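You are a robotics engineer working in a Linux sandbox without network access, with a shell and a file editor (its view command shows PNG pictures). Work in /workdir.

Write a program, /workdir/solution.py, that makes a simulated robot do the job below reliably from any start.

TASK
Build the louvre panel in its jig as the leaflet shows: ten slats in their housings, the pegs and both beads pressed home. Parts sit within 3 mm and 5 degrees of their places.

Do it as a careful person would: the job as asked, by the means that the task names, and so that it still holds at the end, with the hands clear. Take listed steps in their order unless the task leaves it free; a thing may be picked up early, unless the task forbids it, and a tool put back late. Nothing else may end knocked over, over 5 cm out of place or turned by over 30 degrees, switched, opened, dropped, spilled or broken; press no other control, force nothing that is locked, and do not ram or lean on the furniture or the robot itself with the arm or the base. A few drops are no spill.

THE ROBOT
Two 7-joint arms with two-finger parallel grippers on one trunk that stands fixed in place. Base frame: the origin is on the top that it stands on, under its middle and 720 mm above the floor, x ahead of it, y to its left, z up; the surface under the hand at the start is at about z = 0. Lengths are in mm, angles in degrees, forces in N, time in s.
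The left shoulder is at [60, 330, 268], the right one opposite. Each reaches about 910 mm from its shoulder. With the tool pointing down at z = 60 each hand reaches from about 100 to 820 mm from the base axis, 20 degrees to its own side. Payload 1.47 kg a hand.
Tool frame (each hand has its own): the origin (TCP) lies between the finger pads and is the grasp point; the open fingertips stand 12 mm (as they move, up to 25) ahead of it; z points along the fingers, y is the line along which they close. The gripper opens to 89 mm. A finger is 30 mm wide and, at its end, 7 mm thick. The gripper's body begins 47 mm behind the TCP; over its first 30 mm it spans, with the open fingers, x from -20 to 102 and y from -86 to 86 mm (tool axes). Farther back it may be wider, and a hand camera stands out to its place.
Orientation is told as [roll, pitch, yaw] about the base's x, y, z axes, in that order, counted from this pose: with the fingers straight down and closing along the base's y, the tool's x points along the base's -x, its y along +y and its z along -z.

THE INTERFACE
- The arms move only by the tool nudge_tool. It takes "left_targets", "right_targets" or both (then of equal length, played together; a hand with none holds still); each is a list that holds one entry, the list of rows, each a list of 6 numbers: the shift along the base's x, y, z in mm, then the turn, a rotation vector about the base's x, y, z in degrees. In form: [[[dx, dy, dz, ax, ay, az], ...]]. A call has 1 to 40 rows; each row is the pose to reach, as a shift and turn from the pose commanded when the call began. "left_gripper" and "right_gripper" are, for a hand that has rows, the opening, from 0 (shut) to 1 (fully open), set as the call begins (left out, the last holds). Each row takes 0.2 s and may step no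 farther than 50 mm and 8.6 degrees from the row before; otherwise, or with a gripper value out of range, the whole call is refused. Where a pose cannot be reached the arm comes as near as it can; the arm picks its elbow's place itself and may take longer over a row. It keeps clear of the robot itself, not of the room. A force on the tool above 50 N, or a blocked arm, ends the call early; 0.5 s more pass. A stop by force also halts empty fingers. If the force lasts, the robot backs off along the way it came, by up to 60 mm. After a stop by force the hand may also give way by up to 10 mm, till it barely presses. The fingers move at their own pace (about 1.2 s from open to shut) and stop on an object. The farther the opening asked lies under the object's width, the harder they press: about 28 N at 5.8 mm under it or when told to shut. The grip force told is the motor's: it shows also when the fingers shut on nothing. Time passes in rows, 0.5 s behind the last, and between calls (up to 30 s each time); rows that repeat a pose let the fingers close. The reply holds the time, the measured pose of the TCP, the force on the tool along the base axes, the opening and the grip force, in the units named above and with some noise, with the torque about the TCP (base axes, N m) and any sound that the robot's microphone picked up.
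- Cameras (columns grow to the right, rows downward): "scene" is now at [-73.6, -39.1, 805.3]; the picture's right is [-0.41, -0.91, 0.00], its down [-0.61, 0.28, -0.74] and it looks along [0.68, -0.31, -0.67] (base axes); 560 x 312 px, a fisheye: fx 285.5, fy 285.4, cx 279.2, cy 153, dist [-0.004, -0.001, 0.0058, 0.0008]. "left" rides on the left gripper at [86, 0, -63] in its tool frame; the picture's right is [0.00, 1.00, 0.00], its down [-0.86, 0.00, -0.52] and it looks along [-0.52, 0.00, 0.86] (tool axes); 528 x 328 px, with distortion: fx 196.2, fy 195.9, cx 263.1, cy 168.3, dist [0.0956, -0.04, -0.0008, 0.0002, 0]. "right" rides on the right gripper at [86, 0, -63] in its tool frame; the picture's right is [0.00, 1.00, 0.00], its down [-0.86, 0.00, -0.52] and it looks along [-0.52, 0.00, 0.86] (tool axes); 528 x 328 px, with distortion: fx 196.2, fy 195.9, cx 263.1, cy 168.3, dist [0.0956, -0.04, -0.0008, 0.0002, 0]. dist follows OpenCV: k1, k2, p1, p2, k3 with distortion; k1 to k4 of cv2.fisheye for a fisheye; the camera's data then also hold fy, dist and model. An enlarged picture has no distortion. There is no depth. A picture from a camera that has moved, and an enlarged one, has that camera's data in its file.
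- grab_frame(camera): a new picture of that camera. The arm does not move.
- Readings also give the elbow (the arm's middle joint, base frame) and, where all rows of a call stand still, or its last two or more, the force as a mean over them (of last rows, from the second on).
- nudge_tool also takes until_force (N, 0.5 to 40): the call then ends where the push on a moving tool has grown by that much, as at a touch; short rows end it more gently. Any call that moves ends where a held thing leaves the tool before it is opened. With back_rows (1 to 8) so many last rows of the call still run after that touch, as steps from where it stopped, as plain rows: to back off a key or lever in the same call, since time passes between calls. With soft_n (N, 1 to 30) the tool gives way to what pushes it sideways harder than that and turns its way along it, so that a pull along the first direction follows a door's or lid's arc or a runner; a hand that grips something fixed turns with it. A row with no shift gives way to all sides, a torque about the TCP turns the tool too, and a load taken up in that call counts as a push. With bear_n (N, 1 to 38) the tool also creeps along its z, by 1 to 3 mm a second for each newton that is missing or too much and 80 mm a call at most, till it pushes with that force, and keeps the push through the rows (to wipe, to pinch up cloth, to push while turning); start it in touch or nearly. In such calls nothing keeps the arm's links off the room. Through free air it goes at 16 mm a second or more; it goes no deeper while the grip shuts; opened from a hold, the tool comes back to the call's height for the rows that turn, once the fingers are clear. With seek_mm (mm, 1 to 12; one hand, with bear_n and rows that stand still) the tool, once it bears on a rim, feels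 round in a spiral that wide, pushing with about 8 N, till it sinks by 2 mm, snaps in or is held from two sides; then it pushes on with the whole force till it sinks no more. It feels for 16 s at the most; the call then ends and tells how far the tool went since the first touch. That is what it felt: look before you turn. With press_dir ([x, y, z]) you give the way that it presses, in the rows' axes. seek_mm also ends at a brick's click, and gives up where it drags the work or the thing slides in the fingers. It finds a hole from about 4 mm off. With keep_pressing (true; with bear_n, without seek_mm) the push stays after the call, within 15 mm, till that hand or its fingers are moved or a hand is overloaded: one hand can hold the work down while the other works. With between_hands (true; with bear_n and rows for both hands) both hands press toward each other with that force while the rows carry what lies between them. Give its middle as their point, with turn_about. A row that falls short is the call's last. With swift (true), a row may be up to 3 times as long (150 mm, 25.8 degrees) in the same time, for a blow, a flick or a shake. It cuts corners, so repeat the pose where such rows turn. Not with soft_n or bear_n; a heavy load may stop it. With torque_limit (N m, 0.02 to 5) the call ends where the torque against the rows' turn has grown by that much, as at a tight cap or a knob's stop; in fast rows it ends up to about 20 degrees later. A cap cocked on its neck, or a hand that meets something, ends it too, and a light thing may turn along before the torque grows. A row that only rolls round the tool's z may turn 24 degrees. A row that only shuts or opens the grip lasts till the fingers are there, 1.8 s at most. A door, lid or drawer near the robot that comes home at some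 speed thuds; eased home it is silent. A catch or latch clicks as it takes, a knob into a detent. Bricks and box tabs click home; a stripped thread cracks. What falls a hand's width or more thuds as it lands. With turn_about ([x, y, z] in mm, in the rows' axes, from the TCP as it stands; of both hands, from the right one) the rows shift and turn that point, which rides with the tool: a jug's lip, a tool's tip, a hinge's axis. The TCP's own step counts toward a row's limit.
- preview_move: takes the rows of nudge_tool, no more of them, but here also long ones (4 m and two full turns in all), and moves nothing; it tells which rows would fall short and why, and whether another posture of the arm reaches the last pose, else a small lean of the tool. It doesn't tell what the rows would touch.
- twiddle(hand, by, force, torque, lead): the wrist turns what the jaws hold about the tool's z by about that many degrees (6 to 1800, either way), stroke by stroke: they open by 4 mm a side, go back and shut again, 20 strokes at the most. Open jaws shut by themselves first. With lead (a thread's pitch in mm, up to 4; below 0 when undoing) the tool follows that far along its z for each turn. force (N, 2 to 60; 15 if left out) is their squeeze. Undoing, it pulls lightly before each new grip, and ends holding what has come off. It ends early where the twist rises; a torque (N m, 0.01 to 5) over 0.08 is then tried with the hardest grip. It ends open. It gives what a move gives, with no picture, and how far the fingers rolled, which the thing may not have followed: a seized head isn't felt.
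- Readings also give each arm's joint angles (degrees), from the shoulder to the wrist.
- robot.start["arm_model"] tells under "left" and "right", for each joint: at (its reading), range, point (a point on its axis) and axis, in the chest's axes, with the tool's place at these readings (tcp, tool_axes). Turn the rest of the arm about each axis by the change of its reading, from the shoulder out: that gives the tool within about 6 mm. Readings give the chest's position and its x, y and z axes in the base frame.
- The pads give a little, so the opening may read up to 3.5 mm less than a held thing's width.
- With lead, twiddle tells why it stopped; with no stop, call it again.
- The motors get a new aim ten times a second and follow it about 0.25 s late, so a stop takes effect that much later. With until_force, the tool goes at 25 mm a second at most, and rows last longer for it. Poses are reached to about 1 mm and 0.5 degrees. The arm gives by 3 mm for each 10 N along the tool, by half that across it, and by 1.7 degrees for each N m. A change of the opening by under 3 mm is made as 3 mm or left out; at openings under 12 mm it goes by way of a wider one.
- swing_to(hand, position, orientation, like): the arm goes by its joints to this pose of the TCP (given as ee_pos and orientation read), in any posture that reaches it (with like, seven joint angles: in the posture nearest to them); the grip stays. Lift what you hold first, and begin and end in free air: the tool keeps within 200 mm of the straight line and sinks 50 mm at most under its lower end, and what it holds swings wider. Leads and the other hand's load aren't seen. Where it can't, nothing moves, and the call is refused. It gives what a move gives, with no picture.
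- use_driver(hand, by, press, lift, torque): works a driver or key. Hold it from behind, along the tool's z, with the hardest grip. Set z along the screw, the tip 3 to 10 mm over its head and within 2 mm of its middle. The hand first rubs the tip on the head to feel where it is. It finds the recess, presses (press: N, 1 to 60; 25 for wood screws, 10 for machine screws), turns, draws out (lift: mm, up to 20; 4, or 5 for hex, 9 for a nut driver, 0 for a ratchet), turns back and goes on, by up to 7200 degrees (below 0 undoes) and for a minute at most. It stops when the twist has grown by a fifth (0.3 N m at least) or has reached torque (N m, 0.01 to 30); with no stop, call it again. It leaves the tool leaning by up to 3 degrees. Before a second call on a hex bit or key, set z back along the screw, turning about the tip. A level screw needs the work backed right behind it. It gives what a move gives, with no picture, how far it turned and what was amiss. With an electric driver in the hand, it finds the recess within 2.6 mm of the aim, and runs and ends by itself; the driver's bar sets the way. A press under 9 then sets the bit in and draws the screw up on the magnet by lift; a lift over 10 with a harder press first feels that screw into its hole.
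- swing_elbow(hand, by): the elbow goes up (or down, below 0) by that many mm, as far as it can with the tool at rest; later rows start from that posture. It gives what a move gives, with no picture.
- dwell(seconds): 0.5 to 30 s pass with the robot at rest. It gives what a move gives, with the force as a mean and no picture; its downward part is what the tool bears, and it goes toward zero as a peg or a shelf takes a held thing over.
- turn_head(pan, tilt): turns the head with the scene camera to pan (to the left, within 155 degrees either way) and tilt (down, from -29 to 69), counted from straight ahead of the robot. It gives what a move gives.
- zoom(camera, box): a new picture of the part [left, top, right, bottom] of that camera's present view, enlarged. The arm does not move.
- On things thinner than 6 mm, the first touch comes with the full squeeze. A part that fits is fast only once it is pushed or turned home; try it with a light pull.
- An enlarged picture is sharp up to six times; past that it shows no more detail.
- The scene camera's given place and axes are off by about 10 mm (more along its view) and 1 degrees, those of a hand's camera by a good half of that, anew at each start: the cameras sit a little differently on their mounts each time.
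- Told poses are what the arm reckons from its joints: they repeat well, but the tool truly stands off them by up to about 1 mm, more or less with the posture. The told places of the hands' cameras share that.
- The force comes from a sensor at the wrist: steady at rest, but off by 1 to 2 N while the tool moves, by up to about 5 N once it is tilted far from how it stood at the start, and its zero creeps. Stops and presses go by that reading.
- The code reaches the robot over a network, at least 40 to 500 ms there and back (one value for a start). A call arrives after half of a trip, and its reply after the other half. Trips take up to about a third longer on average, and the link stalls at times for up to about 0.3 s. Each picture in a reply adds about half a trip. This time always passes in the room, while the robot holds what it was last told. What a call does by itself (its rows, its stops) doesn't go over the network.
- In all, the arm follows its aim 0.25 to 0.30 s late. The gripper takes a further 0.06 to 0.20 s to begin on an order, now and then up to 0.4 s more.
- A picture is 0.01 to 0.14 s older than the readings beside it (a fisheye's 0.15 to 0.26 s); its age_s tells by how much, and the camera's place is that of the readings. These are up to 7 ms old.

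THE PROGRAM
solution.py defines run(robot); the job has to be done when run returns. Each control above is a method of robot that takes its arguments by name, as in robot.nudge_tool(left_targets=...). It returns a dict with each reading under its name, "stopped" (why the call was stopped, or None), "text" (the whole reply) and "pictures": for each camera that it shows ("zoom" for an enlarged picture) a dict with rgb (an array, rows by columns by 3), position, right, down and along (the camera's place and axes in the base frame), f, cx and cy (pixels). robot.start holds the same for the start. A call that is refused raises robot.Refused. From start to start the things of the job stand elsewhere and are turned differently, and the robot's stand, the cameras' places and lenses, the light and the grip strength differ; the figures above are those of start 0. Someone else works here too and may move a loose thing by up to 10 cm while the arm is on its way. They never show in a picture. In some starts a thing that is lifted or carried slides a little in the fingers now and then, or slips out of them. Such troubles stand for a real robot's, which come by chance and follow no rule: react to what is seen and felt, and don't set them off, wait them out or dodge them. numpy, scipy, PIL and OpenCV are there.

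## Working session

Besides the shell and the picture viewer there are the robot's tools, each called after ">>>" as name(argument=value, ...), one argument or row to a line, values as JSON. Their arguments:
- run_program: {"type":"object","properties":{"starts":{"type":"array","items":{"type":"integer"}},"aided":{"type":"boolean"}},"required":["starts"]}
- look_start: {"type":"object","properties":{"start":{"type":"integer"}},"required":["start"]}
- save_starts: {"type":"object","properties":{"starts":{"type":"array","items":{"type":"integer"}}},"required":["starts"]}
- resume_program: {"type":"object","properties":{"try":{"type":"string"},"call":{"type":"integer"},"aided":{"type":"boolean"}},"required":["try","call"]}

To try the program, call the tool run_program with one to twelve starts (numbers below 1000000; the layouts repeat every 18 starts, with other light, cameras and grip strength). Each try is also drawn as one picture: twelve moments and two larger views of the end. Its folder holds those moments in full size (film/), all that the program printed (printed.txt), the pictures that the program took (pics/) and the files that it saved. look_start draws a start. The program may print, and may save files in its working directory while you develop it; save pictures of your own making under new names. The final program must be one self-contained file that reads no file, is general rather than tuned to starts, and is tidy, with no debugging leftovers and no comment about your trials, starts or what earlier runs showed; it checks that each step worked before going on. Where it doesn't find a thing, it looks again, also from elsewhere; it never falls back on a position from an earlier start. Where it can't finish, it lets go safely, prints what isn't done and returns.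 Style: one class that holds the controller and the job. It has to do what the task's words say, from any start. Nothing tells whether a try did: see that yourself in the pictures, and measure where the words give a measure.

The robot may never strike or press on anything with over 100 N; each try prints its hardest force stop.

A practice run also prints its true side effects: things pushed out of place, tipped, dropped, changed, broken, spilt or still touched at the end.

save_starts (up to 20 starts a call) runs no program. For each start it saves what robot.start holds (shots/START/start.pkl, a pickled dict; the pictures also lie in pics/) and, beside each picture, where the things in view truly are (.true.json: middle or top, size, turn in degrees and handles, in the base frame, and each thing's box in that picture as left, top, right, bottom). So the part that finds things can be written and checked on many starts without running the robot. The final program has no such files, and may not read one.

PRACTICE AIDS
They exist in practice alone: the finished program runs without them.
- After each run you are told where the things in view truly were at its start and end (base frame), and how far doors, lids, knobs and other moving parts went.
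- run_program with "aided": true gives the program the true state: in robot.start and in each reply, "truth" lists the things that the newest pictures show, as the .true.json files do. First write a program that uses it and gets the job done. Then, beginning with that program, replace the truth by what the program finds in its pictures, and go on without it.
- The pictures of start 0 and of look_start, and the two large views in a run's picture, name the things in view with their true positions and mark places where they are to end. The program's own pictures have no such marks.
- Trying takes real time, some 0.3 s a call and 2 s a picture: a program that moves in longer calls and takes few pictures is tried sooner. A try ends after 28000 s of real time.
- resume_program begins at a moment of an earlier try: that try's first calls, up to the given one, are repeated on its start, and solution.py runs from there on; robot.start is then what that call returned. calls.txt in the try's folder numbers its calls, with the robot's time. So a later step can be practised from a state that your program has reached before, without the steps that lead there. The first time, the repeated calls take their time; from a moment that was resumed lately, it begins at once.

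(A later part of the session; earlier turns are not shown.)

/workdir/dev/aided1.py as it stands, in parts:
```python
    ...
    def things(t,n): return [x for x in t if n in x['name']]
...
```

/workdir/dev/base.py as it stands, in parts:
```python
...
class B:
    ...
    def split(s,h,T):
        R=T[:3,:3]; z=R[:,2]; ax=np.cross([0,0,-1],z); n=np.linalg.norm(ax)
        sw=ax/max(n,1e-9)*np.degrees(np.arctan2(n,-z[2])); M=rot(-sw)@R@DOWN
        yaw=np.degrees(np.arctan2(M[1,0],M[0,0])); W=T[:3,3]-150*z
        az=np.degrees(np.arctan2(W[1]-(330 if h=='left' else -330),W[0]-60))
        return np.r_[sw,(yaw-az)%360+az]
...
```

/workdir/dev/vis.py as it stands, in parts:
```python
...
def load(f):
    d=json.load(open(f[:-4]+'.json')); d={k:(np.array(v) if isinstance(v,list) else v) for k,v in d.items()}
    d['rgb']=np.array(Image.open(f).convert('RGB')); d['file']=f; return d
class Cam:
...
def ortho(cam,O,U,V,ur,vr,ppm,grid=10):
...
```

View /workdir/pics/m1.png

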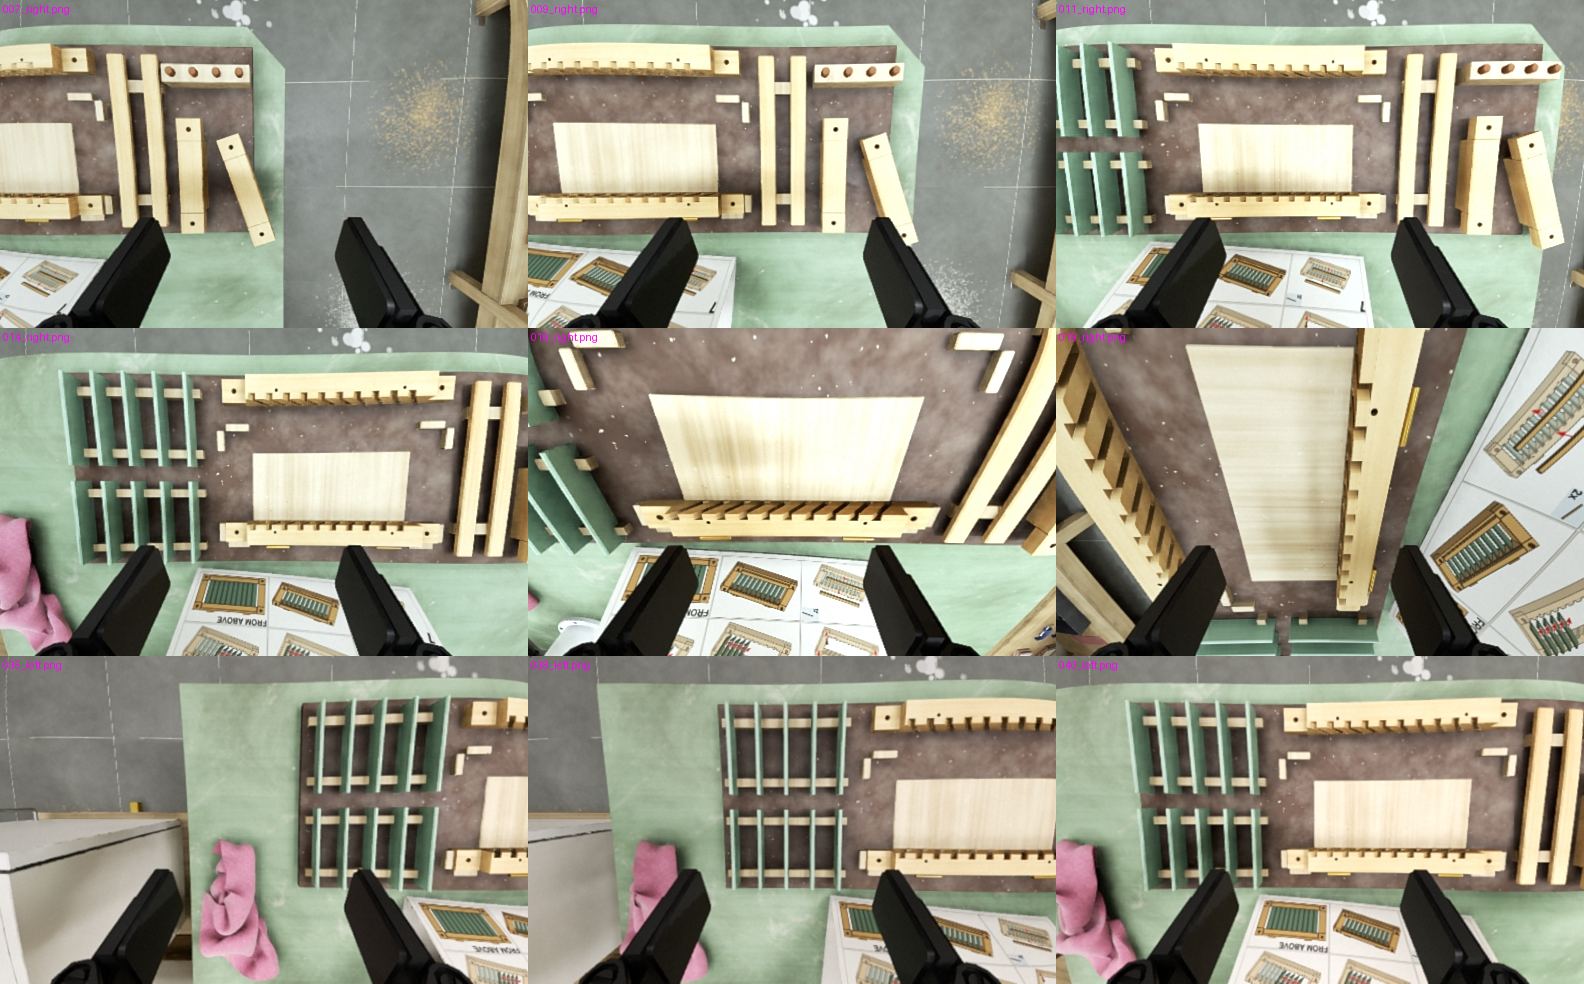

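```bash
cd /workdir; cat runs/016_start19/pics/009_right.json; echo; cat runs/018_start1/pics/013_zoom.json; echo; python3 - <<'EOF'
import pickle
d=pickle.load(open('shots/1/start.pkl','rb'))
print(d.keys()); print(d['arm_model']['right']); print({k:(v if k!='rgb' else v.shape) for k,v in d['pictures']['right'].items()})
EOF
nproc; free -g | head -2
```

```text
{"position": [521.0, -399.7, 392.9], "right": [-0.0032, -1.0, 0.0007], "down": [-0.9941, 0.0033, 0.108], "along": [-0.108, -0.0004, -0.9941], "f": 196.2, "cx": 263.1, "cy": 168.3, "fy": 195.9, "dist": [0.0956, -0.04, -0.0008, 0.0002, 0], "model": "radial", "age_s": 0.041}
{"position": [451.2, -89.9, 401.8], "right": [1.0, 0.0022, -0.0031], "down": [-0.0003, -0.7795, -0.6264], "along": [-0.0038, 0.6264, -0.7795], "f": 408.4, "cx": 263.6, "cy": 251.9, "age_s": 0.078}
dict_keys(['stopped', 'text', 'clock', 'left_ee_pos', 'left_orientation', 'left_contact_force', 'left_torque', 'left_grip_width', 'left_gripper_force', 'left_joint angles', 'left_elbow', 'right_ee_pos', 'right_orientation', 'right_contact_force', 'right_torque', 'right_grip_width', 'right_gripper_force', 'right_joint angles', 'right_elbow', 'chest position', 'chest axes', 'head pan, tilt', 'pictures', 'arm_model'])
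{'at': [60.16, -30.04, -23.46, 126.42, -11.64, 81.78, -138.79], 'range': [[-175.0, 175.0], [-116.0, 118.0], [-175.0, 175.0], [-3.0, 181.0], [-175.0, 175.0], [-95.0, 178.0], [-175.0, 175.0]], 'point': [[60.0, -330.0, 0.0], [60.0, -330.0, 0.0], [-13.0, -457.2, 253.7], [25.9, -431.5, 277.8], [299.1, -212.4, 303.4], [299.1, -212.4, 303.4], [356.2, -162.4, 206.3]], 'axis': [[0.0, 0.0, 1.0], [-0.8674, 0.4976, 0.0], [-0.2491, -0.4342, 0.8657], [-0.6242, 0.7554, 0.1993], [0.7437, 0.6527, -0.1444], [-0.6597, 0.7516, -0.0003], [-0.0009, -0.0012, -1.0]], 'slides': [False, False, False, False, False, False, False], 'tcp': [356.0, -162.6, 56.5], 'tool_axes': [[-1.0, -0.0012, 0.0009], [-0.0012, 1.0, -0.0012], [-0.0009, -0.0012, -1.0]]}
{'position': array([ 270.6, -162.4,  387.1]), 'right': array([-0.0011,  1.    , -0.0018]), 'down': array([0.8568, 0.0018, 0.5156]), 'along': array([ 0.5156, -0.001 , -0.8568]), 'f': 196.2, 'cx': 263.1, 'cy': 168.3, 'fy': 195.9, 'dist': array([ 0.0956, -0.04  , -0.0008,  0.0002,  0.    ]), 'model': 'radial', 'age_s': 0.093, 'rgb': (328, 528, 3)}
2
               total        used        free      shared  buff/cache   available
Mem:               3           0           3           0           0           3
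```

```bash
cd /workdir; cat > dev/o2.py <<'EOF'
import sys; sys.path.insert(0,'dev')
from vis import *
cal=np.load('dev/cal006.npy'); print(cal)
for f in sorted(glob.glob('runs/00[67]_start1/pics/*.png')):
    p=load(f); print(f[5:], p['position'], p['along'], p['f'])
EOF
python3 dev/o2.py | cut -c1-130 | head -90
```

```text
[-8.62222512e-01  4.22006383e+00 -3.28698573e+00 -3.51463845e-03
  2.22822496e-03 -7.42859615e-03]
006_start1/pics/000_left.png [269.4 164.2 421.2] [ 5.164e-01  3.000e-04 -8.564e-01] 196.2
006_start1/pics/000_right.png [ 270.6 -162.4  387.1] [ 0.5156 -0.001  -0.8568] 196.2
006_start1/pics/000_scene.png [-59.5 -22.8 824.5] [ 0.8369 -0.1897 -0.5135] 285.5
006_start1/pics/004_right.png [ 502.1 -127.1  424.4] [ 0.0742 -0.0023 -0.9973] 196.2
006_start1/pics/005_zoom.png [ 502.1 -127.1  424.4] [ 0.0737 -0.0023 -0.9973] 487.6
006_start1/pics/006_zoom.png [ 502.1 -127.   424.4] [ 0.0736 -0.0025 -0.9973] 487.6
006_start1/pics/008_zoom.png [ 502.1 -127.2  424.4] [ 0.0733 -0.0024 -0.9974] 475.0
006_start1/pics/010_right.png [ 418.3 -127.   197.7] [ 0.34   -0.0012 -0.9405] 196.2
006_start1/pics/011_zoom.png [ 418.3 -127.   197.8] [ 0.3401 -0.0011 -0.9404] 487.6
006_start1/pics/012_zoom.png [ 418.3 -127.   197.8] [ 0.3401 -0.001  -0.9404] 487.6
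006_start1/pics/013_zoom.png [ 418.3 -127.   197.8] [ 0.3401 -0.0011 -0.9404] 475.0
006_start1/pics/016_right.png [ 598.1 -127.2  197.7] [ 3.398e-01 -5.000e-04 -9.406e-01] 196.2
006_start1/pics/017_zoom.png [ 598.1 -127.2  197.9] [ 3.401e-01 -5.000e-04 -9.404e-01] 487.6
006_start1/pics/018_zoom.png [ 598.1 -127.2  197.9] [ 3.401e-01 -5.000e-04 -9.404e-01] 487.6
006_start1/pics/019_zoom.png [ 598.1 -127.1  197.9] [ 3.401e-01 -5.000e-04 -9.404e-01] 475.0
006_start1/pics/021_right.png [ 460.1 -127.6  175.6] [ 0.5745 -0.0018 -0.8186] 196.2
006_start1/pics/022_zoom.png [ 460.1 -127.6  175.6] [ 0.5744 -0.0019 -0.8187] 487.6
006_start1/pics/023_zoom.png [ 460.2 -127.6  175.6] [ 0.5743 -0.0019 -0.8187] 487.6
006_start1/pics/024_zoom.png [ 460.2 -127.6  175.6] [ 0.5743 -0.0019 -0.8187] 475.0
006_start1/pics/027_right.png [ 464.9 -481.4  283.5] [ 0.26    0.0033 -0.9656] 196.2
006_start1/pics/028_zoom.png [ 464.9 -481.3  283.4] [ 0.2598  0.0034 -0.9657] 487.6
006_start1/pics/029_zoom.png [ 464.9 -481.3  283.3] [ 0.2597  0.0035 -0.9657] 487.6
006_start1/pics/030_zoom.png [ 464.9 -481.2  283.3] [ 0.2597  0.0035 -0.9657] 475.0
006_start1/pics/032_right.png [ 604.7 -480.1  213.3] [ 0.262  -0.0019 -0.9651] 196.2
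006_start1/pics/033_zoom.png [ 604.7 -480.1  213.4] [ 0.2622 -0.002  -0.965 ] 487.6
006_start1/pics/034_zoom.png [ 604.7 -480.1  213.4] [ 0.2623 -0.002  -0.965 ] 487.6
006_start1/pics/035_zoom.png [ 604.7 -480.1  213.4] [ 0.2623 -0.0019 -0.965 ] 475.0
006_start1/pics/038_left.png [481.4 212.3 288.5] [ 1.885e-01 -1.000e-04 -9.821e-01] 196.2
006_start1/pics/039_zoom.png [481.4 212.3 288.6] [ 1.887e-01 -2.000e-04 -9.820e-01] 487.6
006_start1/pics/040_zoom.png [481.4 212.3 288.5] [ 1.889e-01 -1.000e-04 -9.820e-01] 487.6
006_start1/pics/041_zoom.png [481.4 212.3 288.5] [ 1.889e-01 -1.000e-04 -9.820e-01] 475.0
006_start1/pics/045_right.png [ 561.  -127.   165.7] [-0.5775 -0.0068 -0.8164] 196.2
006_start1/pics/046_zoom.png [ 561.  -127.1  165.7] [-0.5775 -0.0069 -0.8164] 487.6
006_start1/pics/047_zoom.png [ 561.1 -127.1  165.7] [-0.5775 -0.0069 -0.8164] 487.6
006_start1/pics/048_zoom.png [ 561.1 -127.   165.7] [-0.5775 -0.0069 -0.8164] 475.0
007_start1/pics/000_left.png [269.4 164.2 421.2] [ 5.164e-01  3.000e-04 -8.564e-01] 196.2
007_start1/pics/000_right.png [ 270.6 -162.4  387.1] [ 0.5156 -0.001  -0.8568] 196.2
007_start1/pics/000_scene.png [-59.5 -22.8 824.5] [ 0.8369 -0.1897 -0.5135] 285.5
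007_start1/pics/005_right.png [ 461.4 -127.6  308.5] [ 0.1937  0.0022 -0.981 ] 196.2
007_start1/pics/006_zoom.png [ 461.4 -127.6  308.4] [ 0.1935  0.0021 -0.9811] 884.6
007_start1/pics/007_zoom.png [ 461.4 -127.6  308.4] [ 0.1935  0.002  -0.9811] 884.6
007_start1/pics/008_zoom.png [ 461.3 -127.6  308.4] [ 0.1935  0.002  -0.9811] 885.7
007_start1/pics/009_zoom.png [ 461.3 -127.6  308.4] [ 0.1935  0.0021 -0.9811] 885.7
007_start1/pics/011_right.png [ 520.2 -120.4  307.9] [-0.0017 -0.1959 -0.9806] 196.2
007_start1/pics/012_zoom.png [ 520.2 -120.4  307.9] [-0.0017 -0.1958 -0.9806] 882.1
007_start1/pics/013_zoom.png [ 520.2 -120.4  307.9] [-0.0017 -0.1958 -0.9806] 903.9
007_start1/pics/014_zoom.png [ 520.2 -120.4  307.9] [-0.0017 -0.1958 -0.9806] 881.0
007_start1/pics/015_zoom.png [ 520.2 -120.4  307.9] [-0.0017 -0.1958 -0.9806] 901.4
007_start1/pics/018_right.png [ 586.5 -127.2  282.2] [-0.5193 -0.0028 -0.8546] 196.2
007_start1/pics/019_zoom.png [ 586.5 -127.3  282.2] [-0.5193 -0.0027 -0.8546] 871.7
007_start1/pics/020_zoom.png [ 586.5 -127.2  282.2] [-0.5193 -0.0028 -0.8546] 872.9
007_start1/pics/021_zoom.png [ 586.4 -127.3  282.2] [-0.5193 -0.0028 -0.8546] 813.8
007_start1/pics/022_zoom.png [ 586.4 -127.3  282.2] [-0.5193 -0.0028 -0.8546] 810.8
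007_start1/pics/025_right.png [ 606.6 -127.7  120.8] [-0.8775  0.0027 -0.4795] 196.2
007_start1/pics/026_zoom.png [ 606.5 -127.7  120.9] [-0.8774  0.0026 -0.4797] 808.8
007_start1/pics/027_zoom.png [ 606.5 -127.7  120.9] [-0.8773  0.0026 -0.4798] 799.1
007_start1/pics/028_zoom.png [ 606.5 -127.7  120.9] [-0.8773  0.0027 -0.4799] 799.1
007_start1/pics/029_zoom.png [ 606.5 -127.7  120.9] [-0.8773  0.0026 -0.4799] 799.1
007_start1/pics/030_zoom.png [ 606.5 -127.7  120.9] [-0.8773  0.0026 -0.4799] 809.9
007_start1/pics/035_right.png [ 483.3 -158.9  307.6] [ 0.1626  0.2066 -0.9648] 196.2
007_start1/pics/036_zoom.png [ 483.3 -158.6  308.1] [ 0.1626  0.2061 -0.965 ] 888.7
007_start1/pics/037_zoom.png [ 483.2 -158.5  308.2] [ 0.1625  0.206  -0.965 ] 878.7
007_start1/pics/038_zoom.png [ 483.2 -158.5  308.2] [ 0.1625  0.2059 -0.965 ] 897.8
007_start1/pics/039_zoom.png [ 483.2 -158.5  308.2] [ 0.1625  0.2058 -0.9651] 891.7
007_start1/pics/043_right.png [ 493.6 -116.   108. ] [ 0.9002 -0.0838 -0.4274] 196.2
007_start1/pics/044_zoom.png [ 493.7 -116.   108.1] [ 0.9003 -0.0837 -0.4271] 814.9
007_start1/pics/045_zoom.png [ 493.8 -116.   108.2] [ 0.9004 -0.0836 -0.4269] 800.0
007_start1/pics/046_zoom.png [ 493.8 -116.   108.2] [ 0.9004 -0.0836 -0.4269] 801.0
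007_start1/pics/047_zoom.png [ 493.8 -116.   108.2] [ 0.9004 -0.0837 -0.4269] 800.0
007_start1/pics/048_zoom.png [ 493.8 -116.   108.2] [ 0.9004 -0.0837 -0.427 ] 816.9
007_start1/pics/052_right.png [ 535.3 -189.7  107.6] [-0.0827 -0.8603 -0.5029] 196.2
007_start1/pics/053_zoom.png [ 535.2 -189.7  107.6] [-0.0826 -0.8603 -0.503 ] 804.9
007_start1/pics/054_zoom.png [ 535.2 -189.6  107.6] [-0.0825 -0.8603 -0.503 ] 806.9
007_start1/pics/055_zoom.png [ 535.2 -189.6  107.5] [-0.0825 -0.8603 -0.503 ] 811.5
007_start1/pics/056_zoom.png [ 535.2 -189.6  107.6] [-0.0824 -0.8603 -0.5031] 802.0
007_start1/pics/060_right.png [ 454.7 -488.6  117.5] [ 0.858  -0.0838 -0.5068] 196.2
007_start1/pics/061_zoom.png [ 454.7 -488.4  117.5] [ 0.8579 -0.0837 -0.5069] 804.7
007_start1/pics/062_zoom.png [ 454.8 -488.4  117.6] [ 0.8579 -0.0837 -0.507 ] 803.9
007_start1/pics/068_left.png [436.3 247.4 270.7] [ 0.3376 -0.8926 -0.2989] 196.2
007_start1/pics/069_zoom.png [436.3 247.4 270.7] [ 0.3375 -0.8926 -0.2989] 426.6
007_start1/pics/072_left.png [436.3 247.2 270.7] [ 0.3373 -0.8928 -0.2988] 196.2
007_start1/pics/073_zoom.png [436.3 247.2 270.7] [ 0.3373 -0.8928 -0.2987] 426.6
007_start1/pics/075_left.png [436.3 247.3 270.7] [ 0.3374 -0.8928 -0.2988] 196.2
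007_start1/pics/076_zoom.png [436.3 247.3 270.7] [ 0.3374 -0.8928 -0.2988] 426.6
007_start1/pics/077_right.png [495.2 -35.4 340.4] [-0.0843 -0.5675 -0.8191] 196.2
007_start1/pics/080_left.png [436.3 247.3 270.7] [ 0.3374 -0.8928 -0.2988] 196.2
007_start1/pics/081_zoom.png [436.3 247.3 270.7] [ 0.3374 -0.8928 -0.2988] 426.6
007_start1/pics/082_right.png [495.2 -35.4 340.4] [-0.0843 -0.5674 -0.8191] 196.2
```

```bash
cd /workdir; cat > dev/o2.py <<'EOF'
import sys; sys.path.insert(0,'dev')
from vis import *
cal=np.load('dev/cal006.npy')
def o(f,z,ur,vr,ppm=3,g=20): return ortho(Cam(load(f),cal),[497,-127,z],[0,-1,0],[-1,0,0],ur,vr,ppm,g)
P='runs/006_start1/pics/'
a=o(P+'032_right.png',48,(200,470),(-200,-40),2.9)
b=o(P+'032_right.png',25,(200,470),(-200,-40),2.9)
c=o(P+'027_right.png',15,(200,470),(-200,160),1.45)
d=o(P+'027_right.png',25,(200,470),(-200,160),1.45)
e=o(P+'010_right.png',35,(-220,220),(40,160),1.78)
W=np.zeros((a.shape[0]+c.shape[0],1570,3),np.uint8)
W[:a.shape[0],:a.shape[1]]=a; W[:a.shape[0],785:785+a.shape[1]]=b
W[a.shape[0]:,:c.shape[1]]=c; W[a.shape[0]:,393:393+c.shape[1]]=d; W[a.shape[0]:a.shape[0]+e.shape[0],786:786+e.shape[1]]=e
Image.fromarray(W).save('pics/o2.png')
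EOF
python3 dev/o2.py
```

```text
(no output)
```

View /workdir/pics/o2.png

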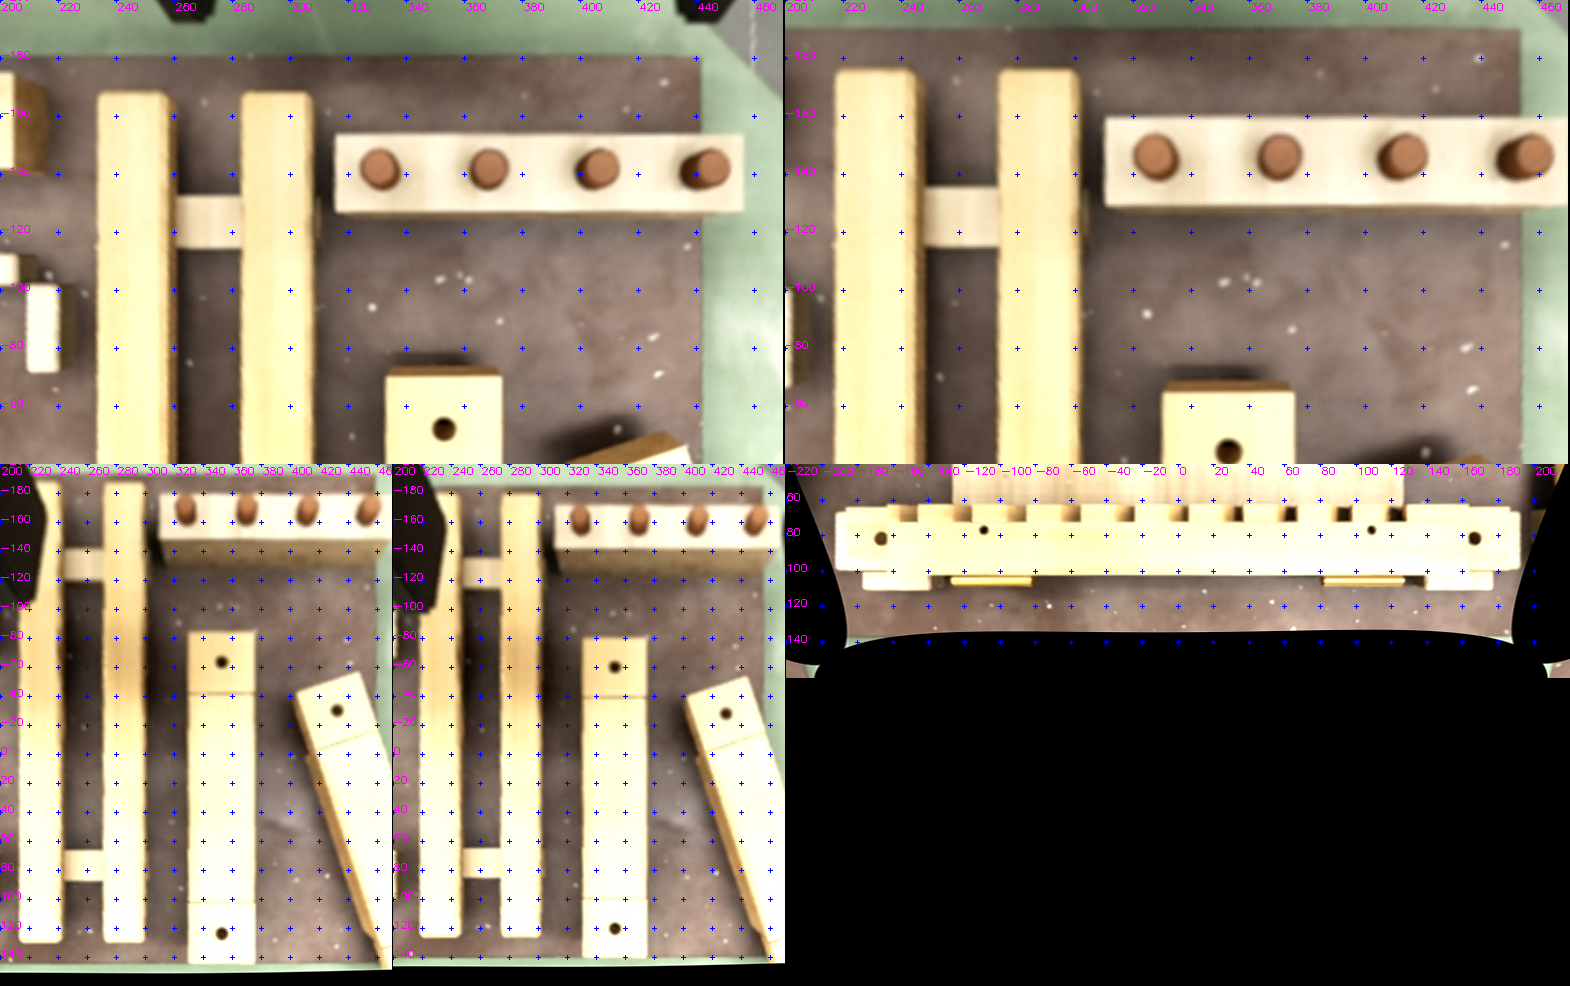

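```bash
mkdir -p /workdir/src; cd /workdir; cat > src/a_geometry.py <<'EOF'
"""Builds a louvre panel in its jig with two arms and their hand cameras.

Poses are 4 x 4 matrices in the base frame, lengths are mm and angles degrees. A box is the
matrix that maps the cube from -1 to 1 onto it. An edge sample is four vectors: a point, the
edge's direction and the normals of the two faces that meet there. A part's own x runs along
its length and its z points up when it is built in; a peg's z is its axis.
"""
from itertools import product
from types import SimpleNamespace as Record

import cv2
import numpy as np
from numpy.linalg import inv, norm
from scipy.spatial.transform import Rotation

X, Y, Z = np.eye(3)
SIDES = (-1, 1)


def unit(v):
    return v / np.maximum(norm(v, axis=-1, keepdims=True), 1e-9)


def frame(place=(0, 0, 0), turn=(0, 0, 0)):
    """The pose with this origin, turned by this rotation vector."""
    pose = np.eye(4)
    pose[:3, :3] = cv2.Rodrigues(np.radians(np.array(turn, float)))[0]
    pose[:3, 3] = place
    return pose


def turn_of(pose):
    return Rotation.from_matrix(pose[:3, :3]).as_rotvec(degrees=True)


def apply(pose, points):
    return np.asarray(points, float) @ pose[:3, :3].T + pose[:3, 3]


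def box(x, y, z):
    low, high = np.sort(np.array([x, y, z], float)).T
    return frame((low + high) / 2) @ np.diag([*(high - low) / 2, 1])


def grown(boxes, margin):
    boxes = np.array(boxes)
    boxes[:, :3, :3] *= 1 + margin / norm(boxes[:, :3, :3], axis=1, keepdims=True)
    return boxes


def gap(ours, theirs):
    """The least distance between two sets of boxes; below zero they overlap."""
    apart = ours[:, None, :3, 3] - theirs[None, :, :3, 3]
    sizes = [abs(b[:, :3, :3]).sum(2) for b in (ours, theirs)]
    i, j = np.nonzero((abs(apart) - sizes[0][:, None] - sizes[1][None]).max(2) < 20)
    if not len(i):
        return 20.0
    a, b = ours[i, :3, :3].transpose(0, 2, 1), theirs[j, :3, :3].transpose(0, 2, 1)
    axes = unit(np.concatenate([a, b, np.cross(a[:, :, None], b[:, None]).reshape(-1, 9, 3) + 1e-6 * X], 1))
    spans = abs(axes @ np.concatenate([a, b], 1).transpose(0, 2, 1)).sum(2)
    return (abs(axes @ apart[i, j, :, None])[..., 0] - spans).max(1).min()


def first_hit(boxes, starts, ends):
    """The share of each line from a start to an end that lies before the first box."""
    back = inv(boxes)
    a, b = (np.atleast_2d(p) @ back[:, :3, :3].transpose(0, 2, 1) + back[:, None, :3, 3] for p in (starts, ends))
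    rate = 1 / (b - a + 1e-12)
    middle, half = -a * rate, abs(rate)
    enter, leave = (middle - half).max(2), (middle + half).min(2)
    return np.where((enter < leave) & (leave > 0), enter, 1).min(0).clip(0, 1)


def line(start, end, face, other):
    start, end = np.array(start, float), np.array(end, float)
    count = int(np.ceil(norm(end - start) ** 0.75 / 2.5))
    return [[start + (end - start) * (i + 0.5) / count, unit(end - start), face, other] for i in range(count)]


def ring(radius, count=16):
    angles = np.arange(count) * 2 * np.pi / count
    return radius * np.c_[np.cos(angles), np.sin(angles)]


def hole(middle, radius, face):
    return [[np.add(middle, (radius * x, radius * y, 0)), (-y, x, 0), face, face] for x, y in ring(1, 8)]


def prism(outline, low, high, axes=(X, Y, Z)):
    """The edges of an anticlockwise outline in the first two axes, drawn out along the third."""
    corners = np.array(outline, float)
    following = np.roll(corners, -1, 0)
    faces = unit(np.cross(following - corners, Z) if corners.shape[1] == 3 else
                 np.c_[(following - corners)[:, ::-1] * [1, -1], np.zeros(len(corners))])
    edges = []
    for a, b, face, before in zip(corners, following, faces, np.roll(faces, 1, 0)):
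        edges += line((*a, low), (*b, low), face, -Z) + line((*a, high), (*b, high), face, Z)
        edges += line((*a, low), (*a, high), face, before)
    return list(np.array(edges) @ np.array(axes))


def block(x, y, z):
    x, y, z = np.sort([x, y, z])
    return prism([(x[0], y[0]), (x[1], y[0]), (x[1], y[1]), (x[0], y[1])], *z)


def shape(name, blocks, edges=None, **more):
    edges = [edge for ranges in blocks for edge in block(*ranges)] if edges is None else edges
    return Record(name=name, boxes=np.array([box(*ranges) for ranges in blocks]), edges=np.array(edges, float), **more)


def lapped(name, length, shoulder, width, lap, holes, marks=()):
    """A frame member whose ends are halved; lap is the side, up or down, that is cut away."""
    outline = [(-length, -17), (length, -17), (length, 0), (shoulder, 0), (shoulder, 17), (-shoulder, 17),
               (-shoulder, 0), (-length, 0)]
    edges = prism(outline, -width, width, (X, lap * Z, Y)) + list(marks)
    for side in SIDES:
        edges += hole((side * holes, 0, 0), 4.1, lap * Z) + hole((side * holes, 0, -17 * lap), 4.1, -lap * Z)
    return shape(name, [((-length, length), (-width, width), (0, -17 * lap)),
                        ((-shoulder, shoulder), (-width, width), (0, 17 * lap))], edges)


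def stile(name, side):
    """A stile with its housings on this side."""
    marks = [edge for end in SIDES for edge in hole((100 * end, 5.2 * side, 17), 2.6, Z)]
    for middle in np.arange(-126, 127, 28):
        near, far = middle + 7.7, middle + 21.5
        marks += line((near, 9 * side, 17), (far, 9 * side, 17), Z, Z)
        for x, wall in ((near, -4.7), (far, 4.7)):
            marks += line((x, 9 * side, 17), (x, 18 * side, 17), Z, Z)
            marks += line((middle + wall - 8, 18 * side, -7), (middle + wall + 10, 18 * side, 11), side * Y, side * Y)
    part = lapped(name, 190, 149.4, 18, 1, 170, marks)
    x, y, z = part.edges[:, 0].T
    mouth = (y == 18 * side) & (z == 17) & (part.edges[:, 1, 0] != 0) & (x > -120) & ((x + 120) % 28 < 17)
    part.edges = part.edges[~mouth]
    return part


HINGE_STILE, STILE = stile('hinge stile', -1), stile('closing stile', 1)
RAIL = lapped('rail', 100, 63.3, 20, -1, 82)
SLAT = shape('slat', [((-72, 72), (-3, 3), (-18, 18))])
BEAD = shape('bead', [((-148, 148), (-13, 13), (-1, 9))] + [((x - 2.5, x + 2.5), (-2.5, 2.5), (-9, -1)) for x in (-100, 100)],
             block((-148, 148), (-13, 13), (-1, 9)))
PEG = shape('peg', [((-6, 6), (-6, 6), (9, 21)), ((-3.5, 3.5), (-3.5, 3.5), (-21, 9))],
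            prism(ring(6.5), 9, 21) + prism(ring(4), -21, 9))
JIG = shape('jig', [((-62, 62), (-140, 140), (15, 18))] +
            [ranges for i, j in product(SIDES, SIDES) for ranges in (
                ((100.7 * i, 112.7 * i), (150 * j, 190 * j), (15, 27)), ((66 * i, 100 * i), (191 * j, 203 * j), (15, 27)))])
HOLDERS = shape('holders', [((127, 153), (-456, -316), (15, 48))] +
                [((x - 10, x + 10), (-306, -220), (15, 25)) for x in (-75, 125)] +
                [((x - 6, x + 6), (228, 450), (15, 27)) for x in (-105, -15, 65, 155)])
BOARD = shape('board', [((-140, 193), (-460, 457), (0, 15))])
EOF
cat > src/b_vision.py <<'EOF'


class Louvre:
    """The controller of the two arms and the job that they do."""

    # Seeing

    def make_view(self, hand, picture, tool, opening):
        """A picture without distortion, with what is needed to project into it."""
        lens = np.array([[picture['f'], 0, picture['cx'] - 0.5],
                         [0, picture.get('fy', picture['f']), picture['cy'] - 0.5], [0, 0, 1]])
        image = np.asarray(picture['rgb'], np.float32)
        if np.any(picture.get('dist', 0)):
            finer = np.diag([1.4, 1.4, 1]) @ lens - [[0, 0, 0.09 * lens[0, 2]], [0, 0, 0.06 * lens[1, 2]], [0, 0, 0]]
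            size = (int(image.shape[1] * 1.31), int(image.shape[0] * 1.34))
            maps = cv2.initUndistortRectifyMap(lens, np.array(picture['dist'], float), None, finer, size, cv2.CV_32FC1)
            image, lens = cv2.remap(image, *maps, cv2.INTER_CUBIC, borderMode=cv2.BORDER_REPLICATE), finer
        told = frame(picture['position'])
        told[:3, :3] = Rotation.from_matrix(np.c_[picture['right'], picture['down'], picture['along']]).as_matrix()
        return Record(hand=hand, image=cv2.GaussianBlur(image, (0, 0), 0.7), lens=lens, told=told,
                      gripper=tool @ grown(gripper(opening), 2))

    def camera(self, view):
        return view.told @ self.mount[view.hand]

    def project(self, view, points):
        """Pixels of the points, and whether each lies in the picture."""
        local = apply(inv(self.camera(view)), points) @ view.lens.T
        spots = local[..., :2] / np.maximum(local[..., 2:], 1)
        limits = np.array(view.image.shape[1::-1]) - 5
        return spots, (local[..., 2] > 20) & (spots > 4).all(-1) & (spots < limits).all(-1)

    def visible(self, things, view):
        """For each thing, the edge samples that the view should show."""
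        eye = self.camera(view)[:3, 3]
        others = [thing for thing in self.things if thing.pose is not None and not any(thing is t for t in things)]
        boxes = np.concatenate([view.gripper, grown(solid(others + list(things)), -0.4)])
        shown = []
        for thing in things:
            edges = thing.shape.edges
            points = apply(thing.pose, edges[:, 0])
            keep = facing(edges, apply(inv(thing.pose), eye)) & self.project(view, points)[1]
            keep[keep] = first_hit(boxes, points[keep], eye) == 1
            shown.append(edges[keep])
        return shown

    def match(self, view, points, ways, reach):
        """For each edge sample: the way across it, how far off the picture's edge is, its quality, a pixel's size."""
        across = unit(np.cross(points - self.camera(view)[:3, 3], ways))
        spots = self.project(view, points)[0]
        slope = self.project(view, points + across)[0] - spots
        pixel = 1 / np.maximum(norm(slope, axis=1, keepdims=True), 1e-3)
        spread = np.maximum(reach, pixel)
        steps = np.linspace(-2.5, 2.5, 21)
        half = np.maximum(spread / 4, pixel)
        rise = 0
        for side in SIDES:
            probes = spots[:, None] + slope[:, None] * (steps * spread + side * half)[..., None]
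            rise = rise + side * cv2.remap(view.image, probes.astype(np.float32), None, cv2.INTER_LINEAR,
                                           borderMode=cv2.BORDER_REPLICATE)
        contrast = norm(rise, axis=2)
        left, mid, right = contrast[:, :-2], contrast[:, 1:-1], contrast[:, 2:]
        offset = steps[1:-1] + 0.125 * (right - left) / np.maximum(2 * mid - left - right, 1e-3)
        quality = np.where((mid >= left) & (mid > right), mid ** 2 / (mid ** 2 + 20 ** 2) * np.exp(-offset ** 2 / 2), 0)
        best = np.arange(len(points)), quality.argmax(1)
        return across, offset[best].clip(-3, 3) * spread[:, 0], quality[best], pixel[:, 0]

    def align(self, things, views, spread, reaches=(3, 2, 1, 0.5), axes=None, mount=None):
        """Moves the things as one till their edges lie on those in the views; returns how well they agree.

        spread is how far they may be off along and about the axes; with mount, that hand's camera is fitted too.
        """
        axes = frame(things[0].pose[:3, 3]) if axes is None else axes
        stiffness = np.maximum([*spread, *([6] * 3 + [0.7] * 3 if mount else [0] * 6)], 1e-4) ** -2.0
        total = np.zeros(12)
        for reach in reaches:
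            shown = [self.visible(things, view) for view in views]
            for _ in range(3):
                rows, misses, weights, qualities = [np.zeros((0, 12))], [[]], [[]], [[]]
                for view, edges in zip(views, shown):
                    points = np.concatenate([apply(t.pose, e[:, 0]) for t, e in zip(things, edges)])
                    ways = np.concatenate([e[:, 1] @ t.pose[:3, :3].T for t, e in zip(things, edges)])
                    if len(points):
                        across, miss, quality, pixel = self.match(view, points, ways, reach)
                        rows.append(np.c_[levers(axes, points, across), -levers(self.camera(view), points, across)])
                        misses.append(miss)
                        weights.append(quality / (pixel ** 2 + 0.5 + reach ** 2 / 4))
                        qualities.append(quality)
                rows, misses, weights, qualities = map(np.concatenate, (rows, misses, weights, qualities))
                step = np.linalg.solve((rows.T * weights) @ rows + np.diag(stiffness),
                                       (rows.T * weights) @ misses - stiffness * total)
                total += step
                change = axes @ frame(step[:3], step[3:6]) @ inv(axes)
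                for thing in things:
                    thing.pose = change @ thing.pose
                if mount:
                    self.mount[mount] = self.mount[mount] @ frame(step[6:9], step[9:])
        return qualities.sum() / (len(qualities) + 5)
EOF
cat >> src/a_geometry.py <<'EOF'


def gripper(opening):
    """The hand's boxes in its tool frame; the first two are the fingertips."""
    tip, inner = tip_reach(opening), opening / 2
    fingers = [((-half, half), (side * inner, side * (inner + thick)), (tip - back, tip - front))
               for half, thick, front, back in ((15, 7.5, 0, 18), (15, 14, 18, 36), (15, 22, 36, 56), (12, 42, 56, 105))
               for side in SIDES]
    body = [((-24, 24), (-52, 52), (-100, -47)), ((-38, 38), (-50, 50), (-250, -85)), ((-57, -30), (-18, 18), (-125, -72)),
            ((72, 104), (-22, 22), (-95, -66))]
    return np.array([box(*ranges) for ranges in fingers + body])


def tip_reach(opening):
    """How far the fingertips stand ahead of the tool's origin."""
    return np.interp(opening, (0, 6, 26, 40, 60, 88.8), (24.3, 25.1, 25.1, 24.2, 21.2, 12.1))


def solid(things):
    return np.concatenate([thing.pose @ thing.shape.boxes for thing in things])


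def facing(edges, eye):
    """Which edges can be seen from the eye; a round surface shows only its outline."""
    front = ((eye[..., None, None, :] - edges[:, :1]) * edges[:, 2:]).sum(-1) > 0
    bend = (edges[:, 2] * edges[:, 3]).sum(1)
    return np.where((bend > 0.85) & (bend < 0.999), front[..., 0] ^ front[..., 1], front.any(-1))


def levers(axes, points, ways):
    """How far each point goes along its way for a shift along, or a turn about, each of the axes."""
    ways = ways @ axes[:3, :3]
    return np.c_[ways, np.radians(np.cross(apply(inv(axes), points), ways))]
EOF
cat > dev/h.py <<'EOF'
import sys,os,glob,json,pickle,time
import numpy as np
from PIL import Image
np.set_printoptions(precision=2,suppress=True,linewidth=200)
src=''.join(open(f).read() for f in sorted(glob.glob('/workdir/src/[a-y]_*.py')))
open('/tmp/lv.py','w').write(src); sys.path.insert(0,'/tmp')
from lv import *
CAM=np.eye(4); CAM[:3,:3]=np.array([[0,1,0],[-.856,0,-.517],[-.517,0,.856]]).T; CAM[:3,3]=[86,0,-63]
def loadpic(f):
    d=json.load(open(f[:-4]+'.json')); d={k:(np.array(v) if isinstance(v,list) else v) for k,v in d.items()}
    d['rgb']=np.array(Image.open(f).convert('RGB')); return d
def loadview(L,f,hand=None,opening=88.8):
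    p=loadpic(f); T=frame(p['position']); T[:3,:3]=np.c_[p['right'],p['down'],p['along']]
    v=L.make_view(hand or ('left' if 'left' in os.path.basename(f) else 'right'),p,T@inv(CAM),opening); v.file=f; return v
def overlay(L,view,things,scale=2,crop=None,colors=((255,0,255),(0,0,255),(255,0,0),(0,200,0))):
    im=cv2.resize(view.image.clip(0,255).astype(np.uint8),None,fx=scale,fy=scale,interpolation=cv2.INTER_CUBIC)
    al=[]
    for i,(t,e) in enumerate(zip(things,L.visible(things,view))):
        if not len(e): continue
        P=apply(t.pose,e[:,0]); W=e[:,1]@t.pose[:3,:3].T
        a=(L.project(view,P-W*.7)[0]+.5)*scale-.5; b=(L.project(view,P+W*.7)[0]+.5)*scale-.5; al.append(a)
        for p,q in zip(a,b): cv2.line(im,tuple((p*16).astype(int)),tuple((q*16).astype(int)),colors[i%len(colors)],1,cv2.LINE_AA,4)
    if crop is not None and al:
        al=np.concatenate(al); lo=np.maximum(al.min(0)-crop,0).astype(int); hi=(al.max(0)+crop).astype(int); im=im[lo[1]:hi[1],lo[0]:hi[0]]
    return im
def sheet(ims,out,W=1600):
    rows=[];cur=[];w=0
    for im in ims:
        if im.shape[1]>W: im=cv2.resize(im,None,fx=W/im.shape[1],fy=W/im.shape[1],interpolation=cv2.INTER_AREA)
        if w+im.shape[1]>W: rows.append(cur);cur=[];w=0
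        cur.append(im);w+=im.shape[1]+2
    rows.append(cur); H=sum(max(i.shape[0] for i in r)+2 for r in rows); S=np.zeros((H,W,3),np.uint8); y=0
    for r in rows:
        x=0
        for im in r: S[y:y+im.shape[0],x:x+im.shape[1]]=im[:,:W-x]; x+=im.shape[1]+2
        y+=max(i.shape[0] for i in r)+2
    Image.fromarray(S).save(out)
def six(T): return np.r_[T[:3,3],turn_of(T)]
def nominalF(start):
    k=start%18; return np.array([497,-127,0.])+{4:[0,-100,0],17:[0,-100,0],14:[0,-50,0],10:[-50,250,0]}.get(k,[0,0,0])
EOF
cat > dev/t1.py <<'EOF'
from h import *
def setup(st):
    L=Louvre.__new__(Louvre); L.mount={h:np.eye(4) for h in('left','right')}
    J=frame(nominalF(st))
    L.things=[Record(shape=JIG,pose=J),Record(shape=HINGE_STILE,pose=J@frame([-82,0,32],[0,0,90])),Record(shape=HOLDERS,pose=J),Record(shape=BOARD,pose=J)]
    return L
if __name__=='__main__':
  for d in sorted(glob.glob('runs/016_start*')):
    st=int(d.split('start')[1]); 
    for h,sl in(('right',slice(3,11)),('left',slice(3,10))):
        L=setup(st); t0=time.time()
        vs=[loadview(L,f) for f in sorted(glob.glob(d+'/pics/*_%s.png'%h))[sl]]
        q=L.align(L.things[:2],vs,[20,20,3,.3,.3,3],(10,6,4,2,1,.5,.5),mount=h)
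        print(st,h,'q %.2f'%q,six(L.things[0].pose)-np.r_[nominalF(st),0,0,0],six(L.mount[h]),'%.1fs'%(time.time()-t0))
        if st==19 and h=='right':
            for t in L.things[2:]: t.pose=L.things[0].pose
            sheet([overlay(L,v,L.things,1.15) for v in (vs[1],vs[2],vs[3],vs[5])],'pics/t1.png')
EOF
python3 dev/t1.py
```

```text
0 right q 0.63 [-0.48 -1.13 -0.75 -0.05  0.25  0.03] [-1.93  2.36  6.2  -0.1  -0.31  0.08] 0.4s
0 left q 0.60 [-0.84  0.18 -1.52  0.03  0.47 -0.02] [-1.34  1.61  3.51 -0.02  0.33  0.24] 0.4s
10 right q 0.19 [ 0.03  0.27  0.98 -0.12  0.01  0.18] [-0.23  1.64 -1.31  0.31  0.04 -0.07] 0.3s
10 left q 0.64 [ 0.28 -0.78 -0.18 -0.03 -0.02 -0.26] [ 0.61  0.3   1.66 -0.09 -0.51  0.17] 0.4s
11 right q 0.57 [-0.93 -0.64 -0.7  -0.1   0.36  0.19] [ 1.42 -3.14  1.18  0.21  0.45 -0.58] 0.5s
11 left q 0.61 [-0.22 -0.72 -1.35 -0.1   0.32 -0.02] [ 2.89 -4.29  6.03 -0.32 -0.66  0.22] 0.4s
16 right q 0.28 [ 0.05 -0.23  1.09 -0.09 -0.11  0.09] [ 0.21  0.67 -1.83  0.06 -0.   -0.02] 0.4s
16 left q 0.65 [ 0.01 -0.18 -1.44 -0.1   0.22  0.2 ] [-2.43 -6.32  8.45 -0.07  0.52 -0.04] 0.4s
17 right q 0.23 [-1.57 -1.46 -6.06  0.03  0.24 -0.31] [ 0.78  2.21  3.49  0.16 -0.11  0.26] 0.4s
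17 left q 0.59 [ 0.45  0.45 -0.1   0.01  0.31  0.01] [-5.55 -1.08  1.02 -0.06 -0.74 -0.79] 0.4s
19 right q 0.64 [ 0.22 -0.86  0.15 -0.05  0.2   0.09] [ 5.68 -0.81  4.79 -0.25  0.02 -0.16] 0.5s
19 left q 0.63 [-0.04 -0.31 -0.75 -0.09  0.32  0.01] [ 2.09  1.39  2.14  0.07 -0.95  0.02] 0.4s
24 right q 0.59 [-0.24  0.51  0.57  0.02 -0.01 -0.02] [ 2.63 -3.59  3.61 -0.47  0.38  0.12] 0.4s
24 left q 0.32 [ 0.21 -0.18 -3.52 -0.27  0.02  0.49] [ 1.8  -2.21  2.9  -0.04 -0.07 -0.51] 0.3s
25 right q 0.53 [-0.21  0.49 -0.11  0.03  0.2   0.02] [-0.81  0.43 -0.61  0.14 -0.07  0.11] 0.4s
25 left q 0.62 [ 0.39  1.07 -3.09 -0.09  0.22 -0.08] [-3.2   3.53 16.89 -0.37 -0.01 -0.23] 0.4s
30 right q 0.61 [-0.05 -0.19 -1.5   0.01  0.24  0.  ] [ 1.09 -3.56 -2.81 -0.44  0.07  0.19] 0.4s
30 left q 0.59 [ 0.21  0.11 -0.9  -0.09  0.24  0.04] [-1.97 -3.31  1.21  0.61  0.22 -0.03] 0.4s
5 right q 0.50 [ 0.1  -0.4  -0.74  0.01 -0.02 -0.08] [ 0.15  0.85 -0.06  0.08  0.14  0.19] 0.3s
5 left q 0.27 [ 0.17 -0.08  1.05  0.04 -0.    0.  ] [ 0.08  1.18 -1.29  0.22 -0.04  0.02] 0.3s
```

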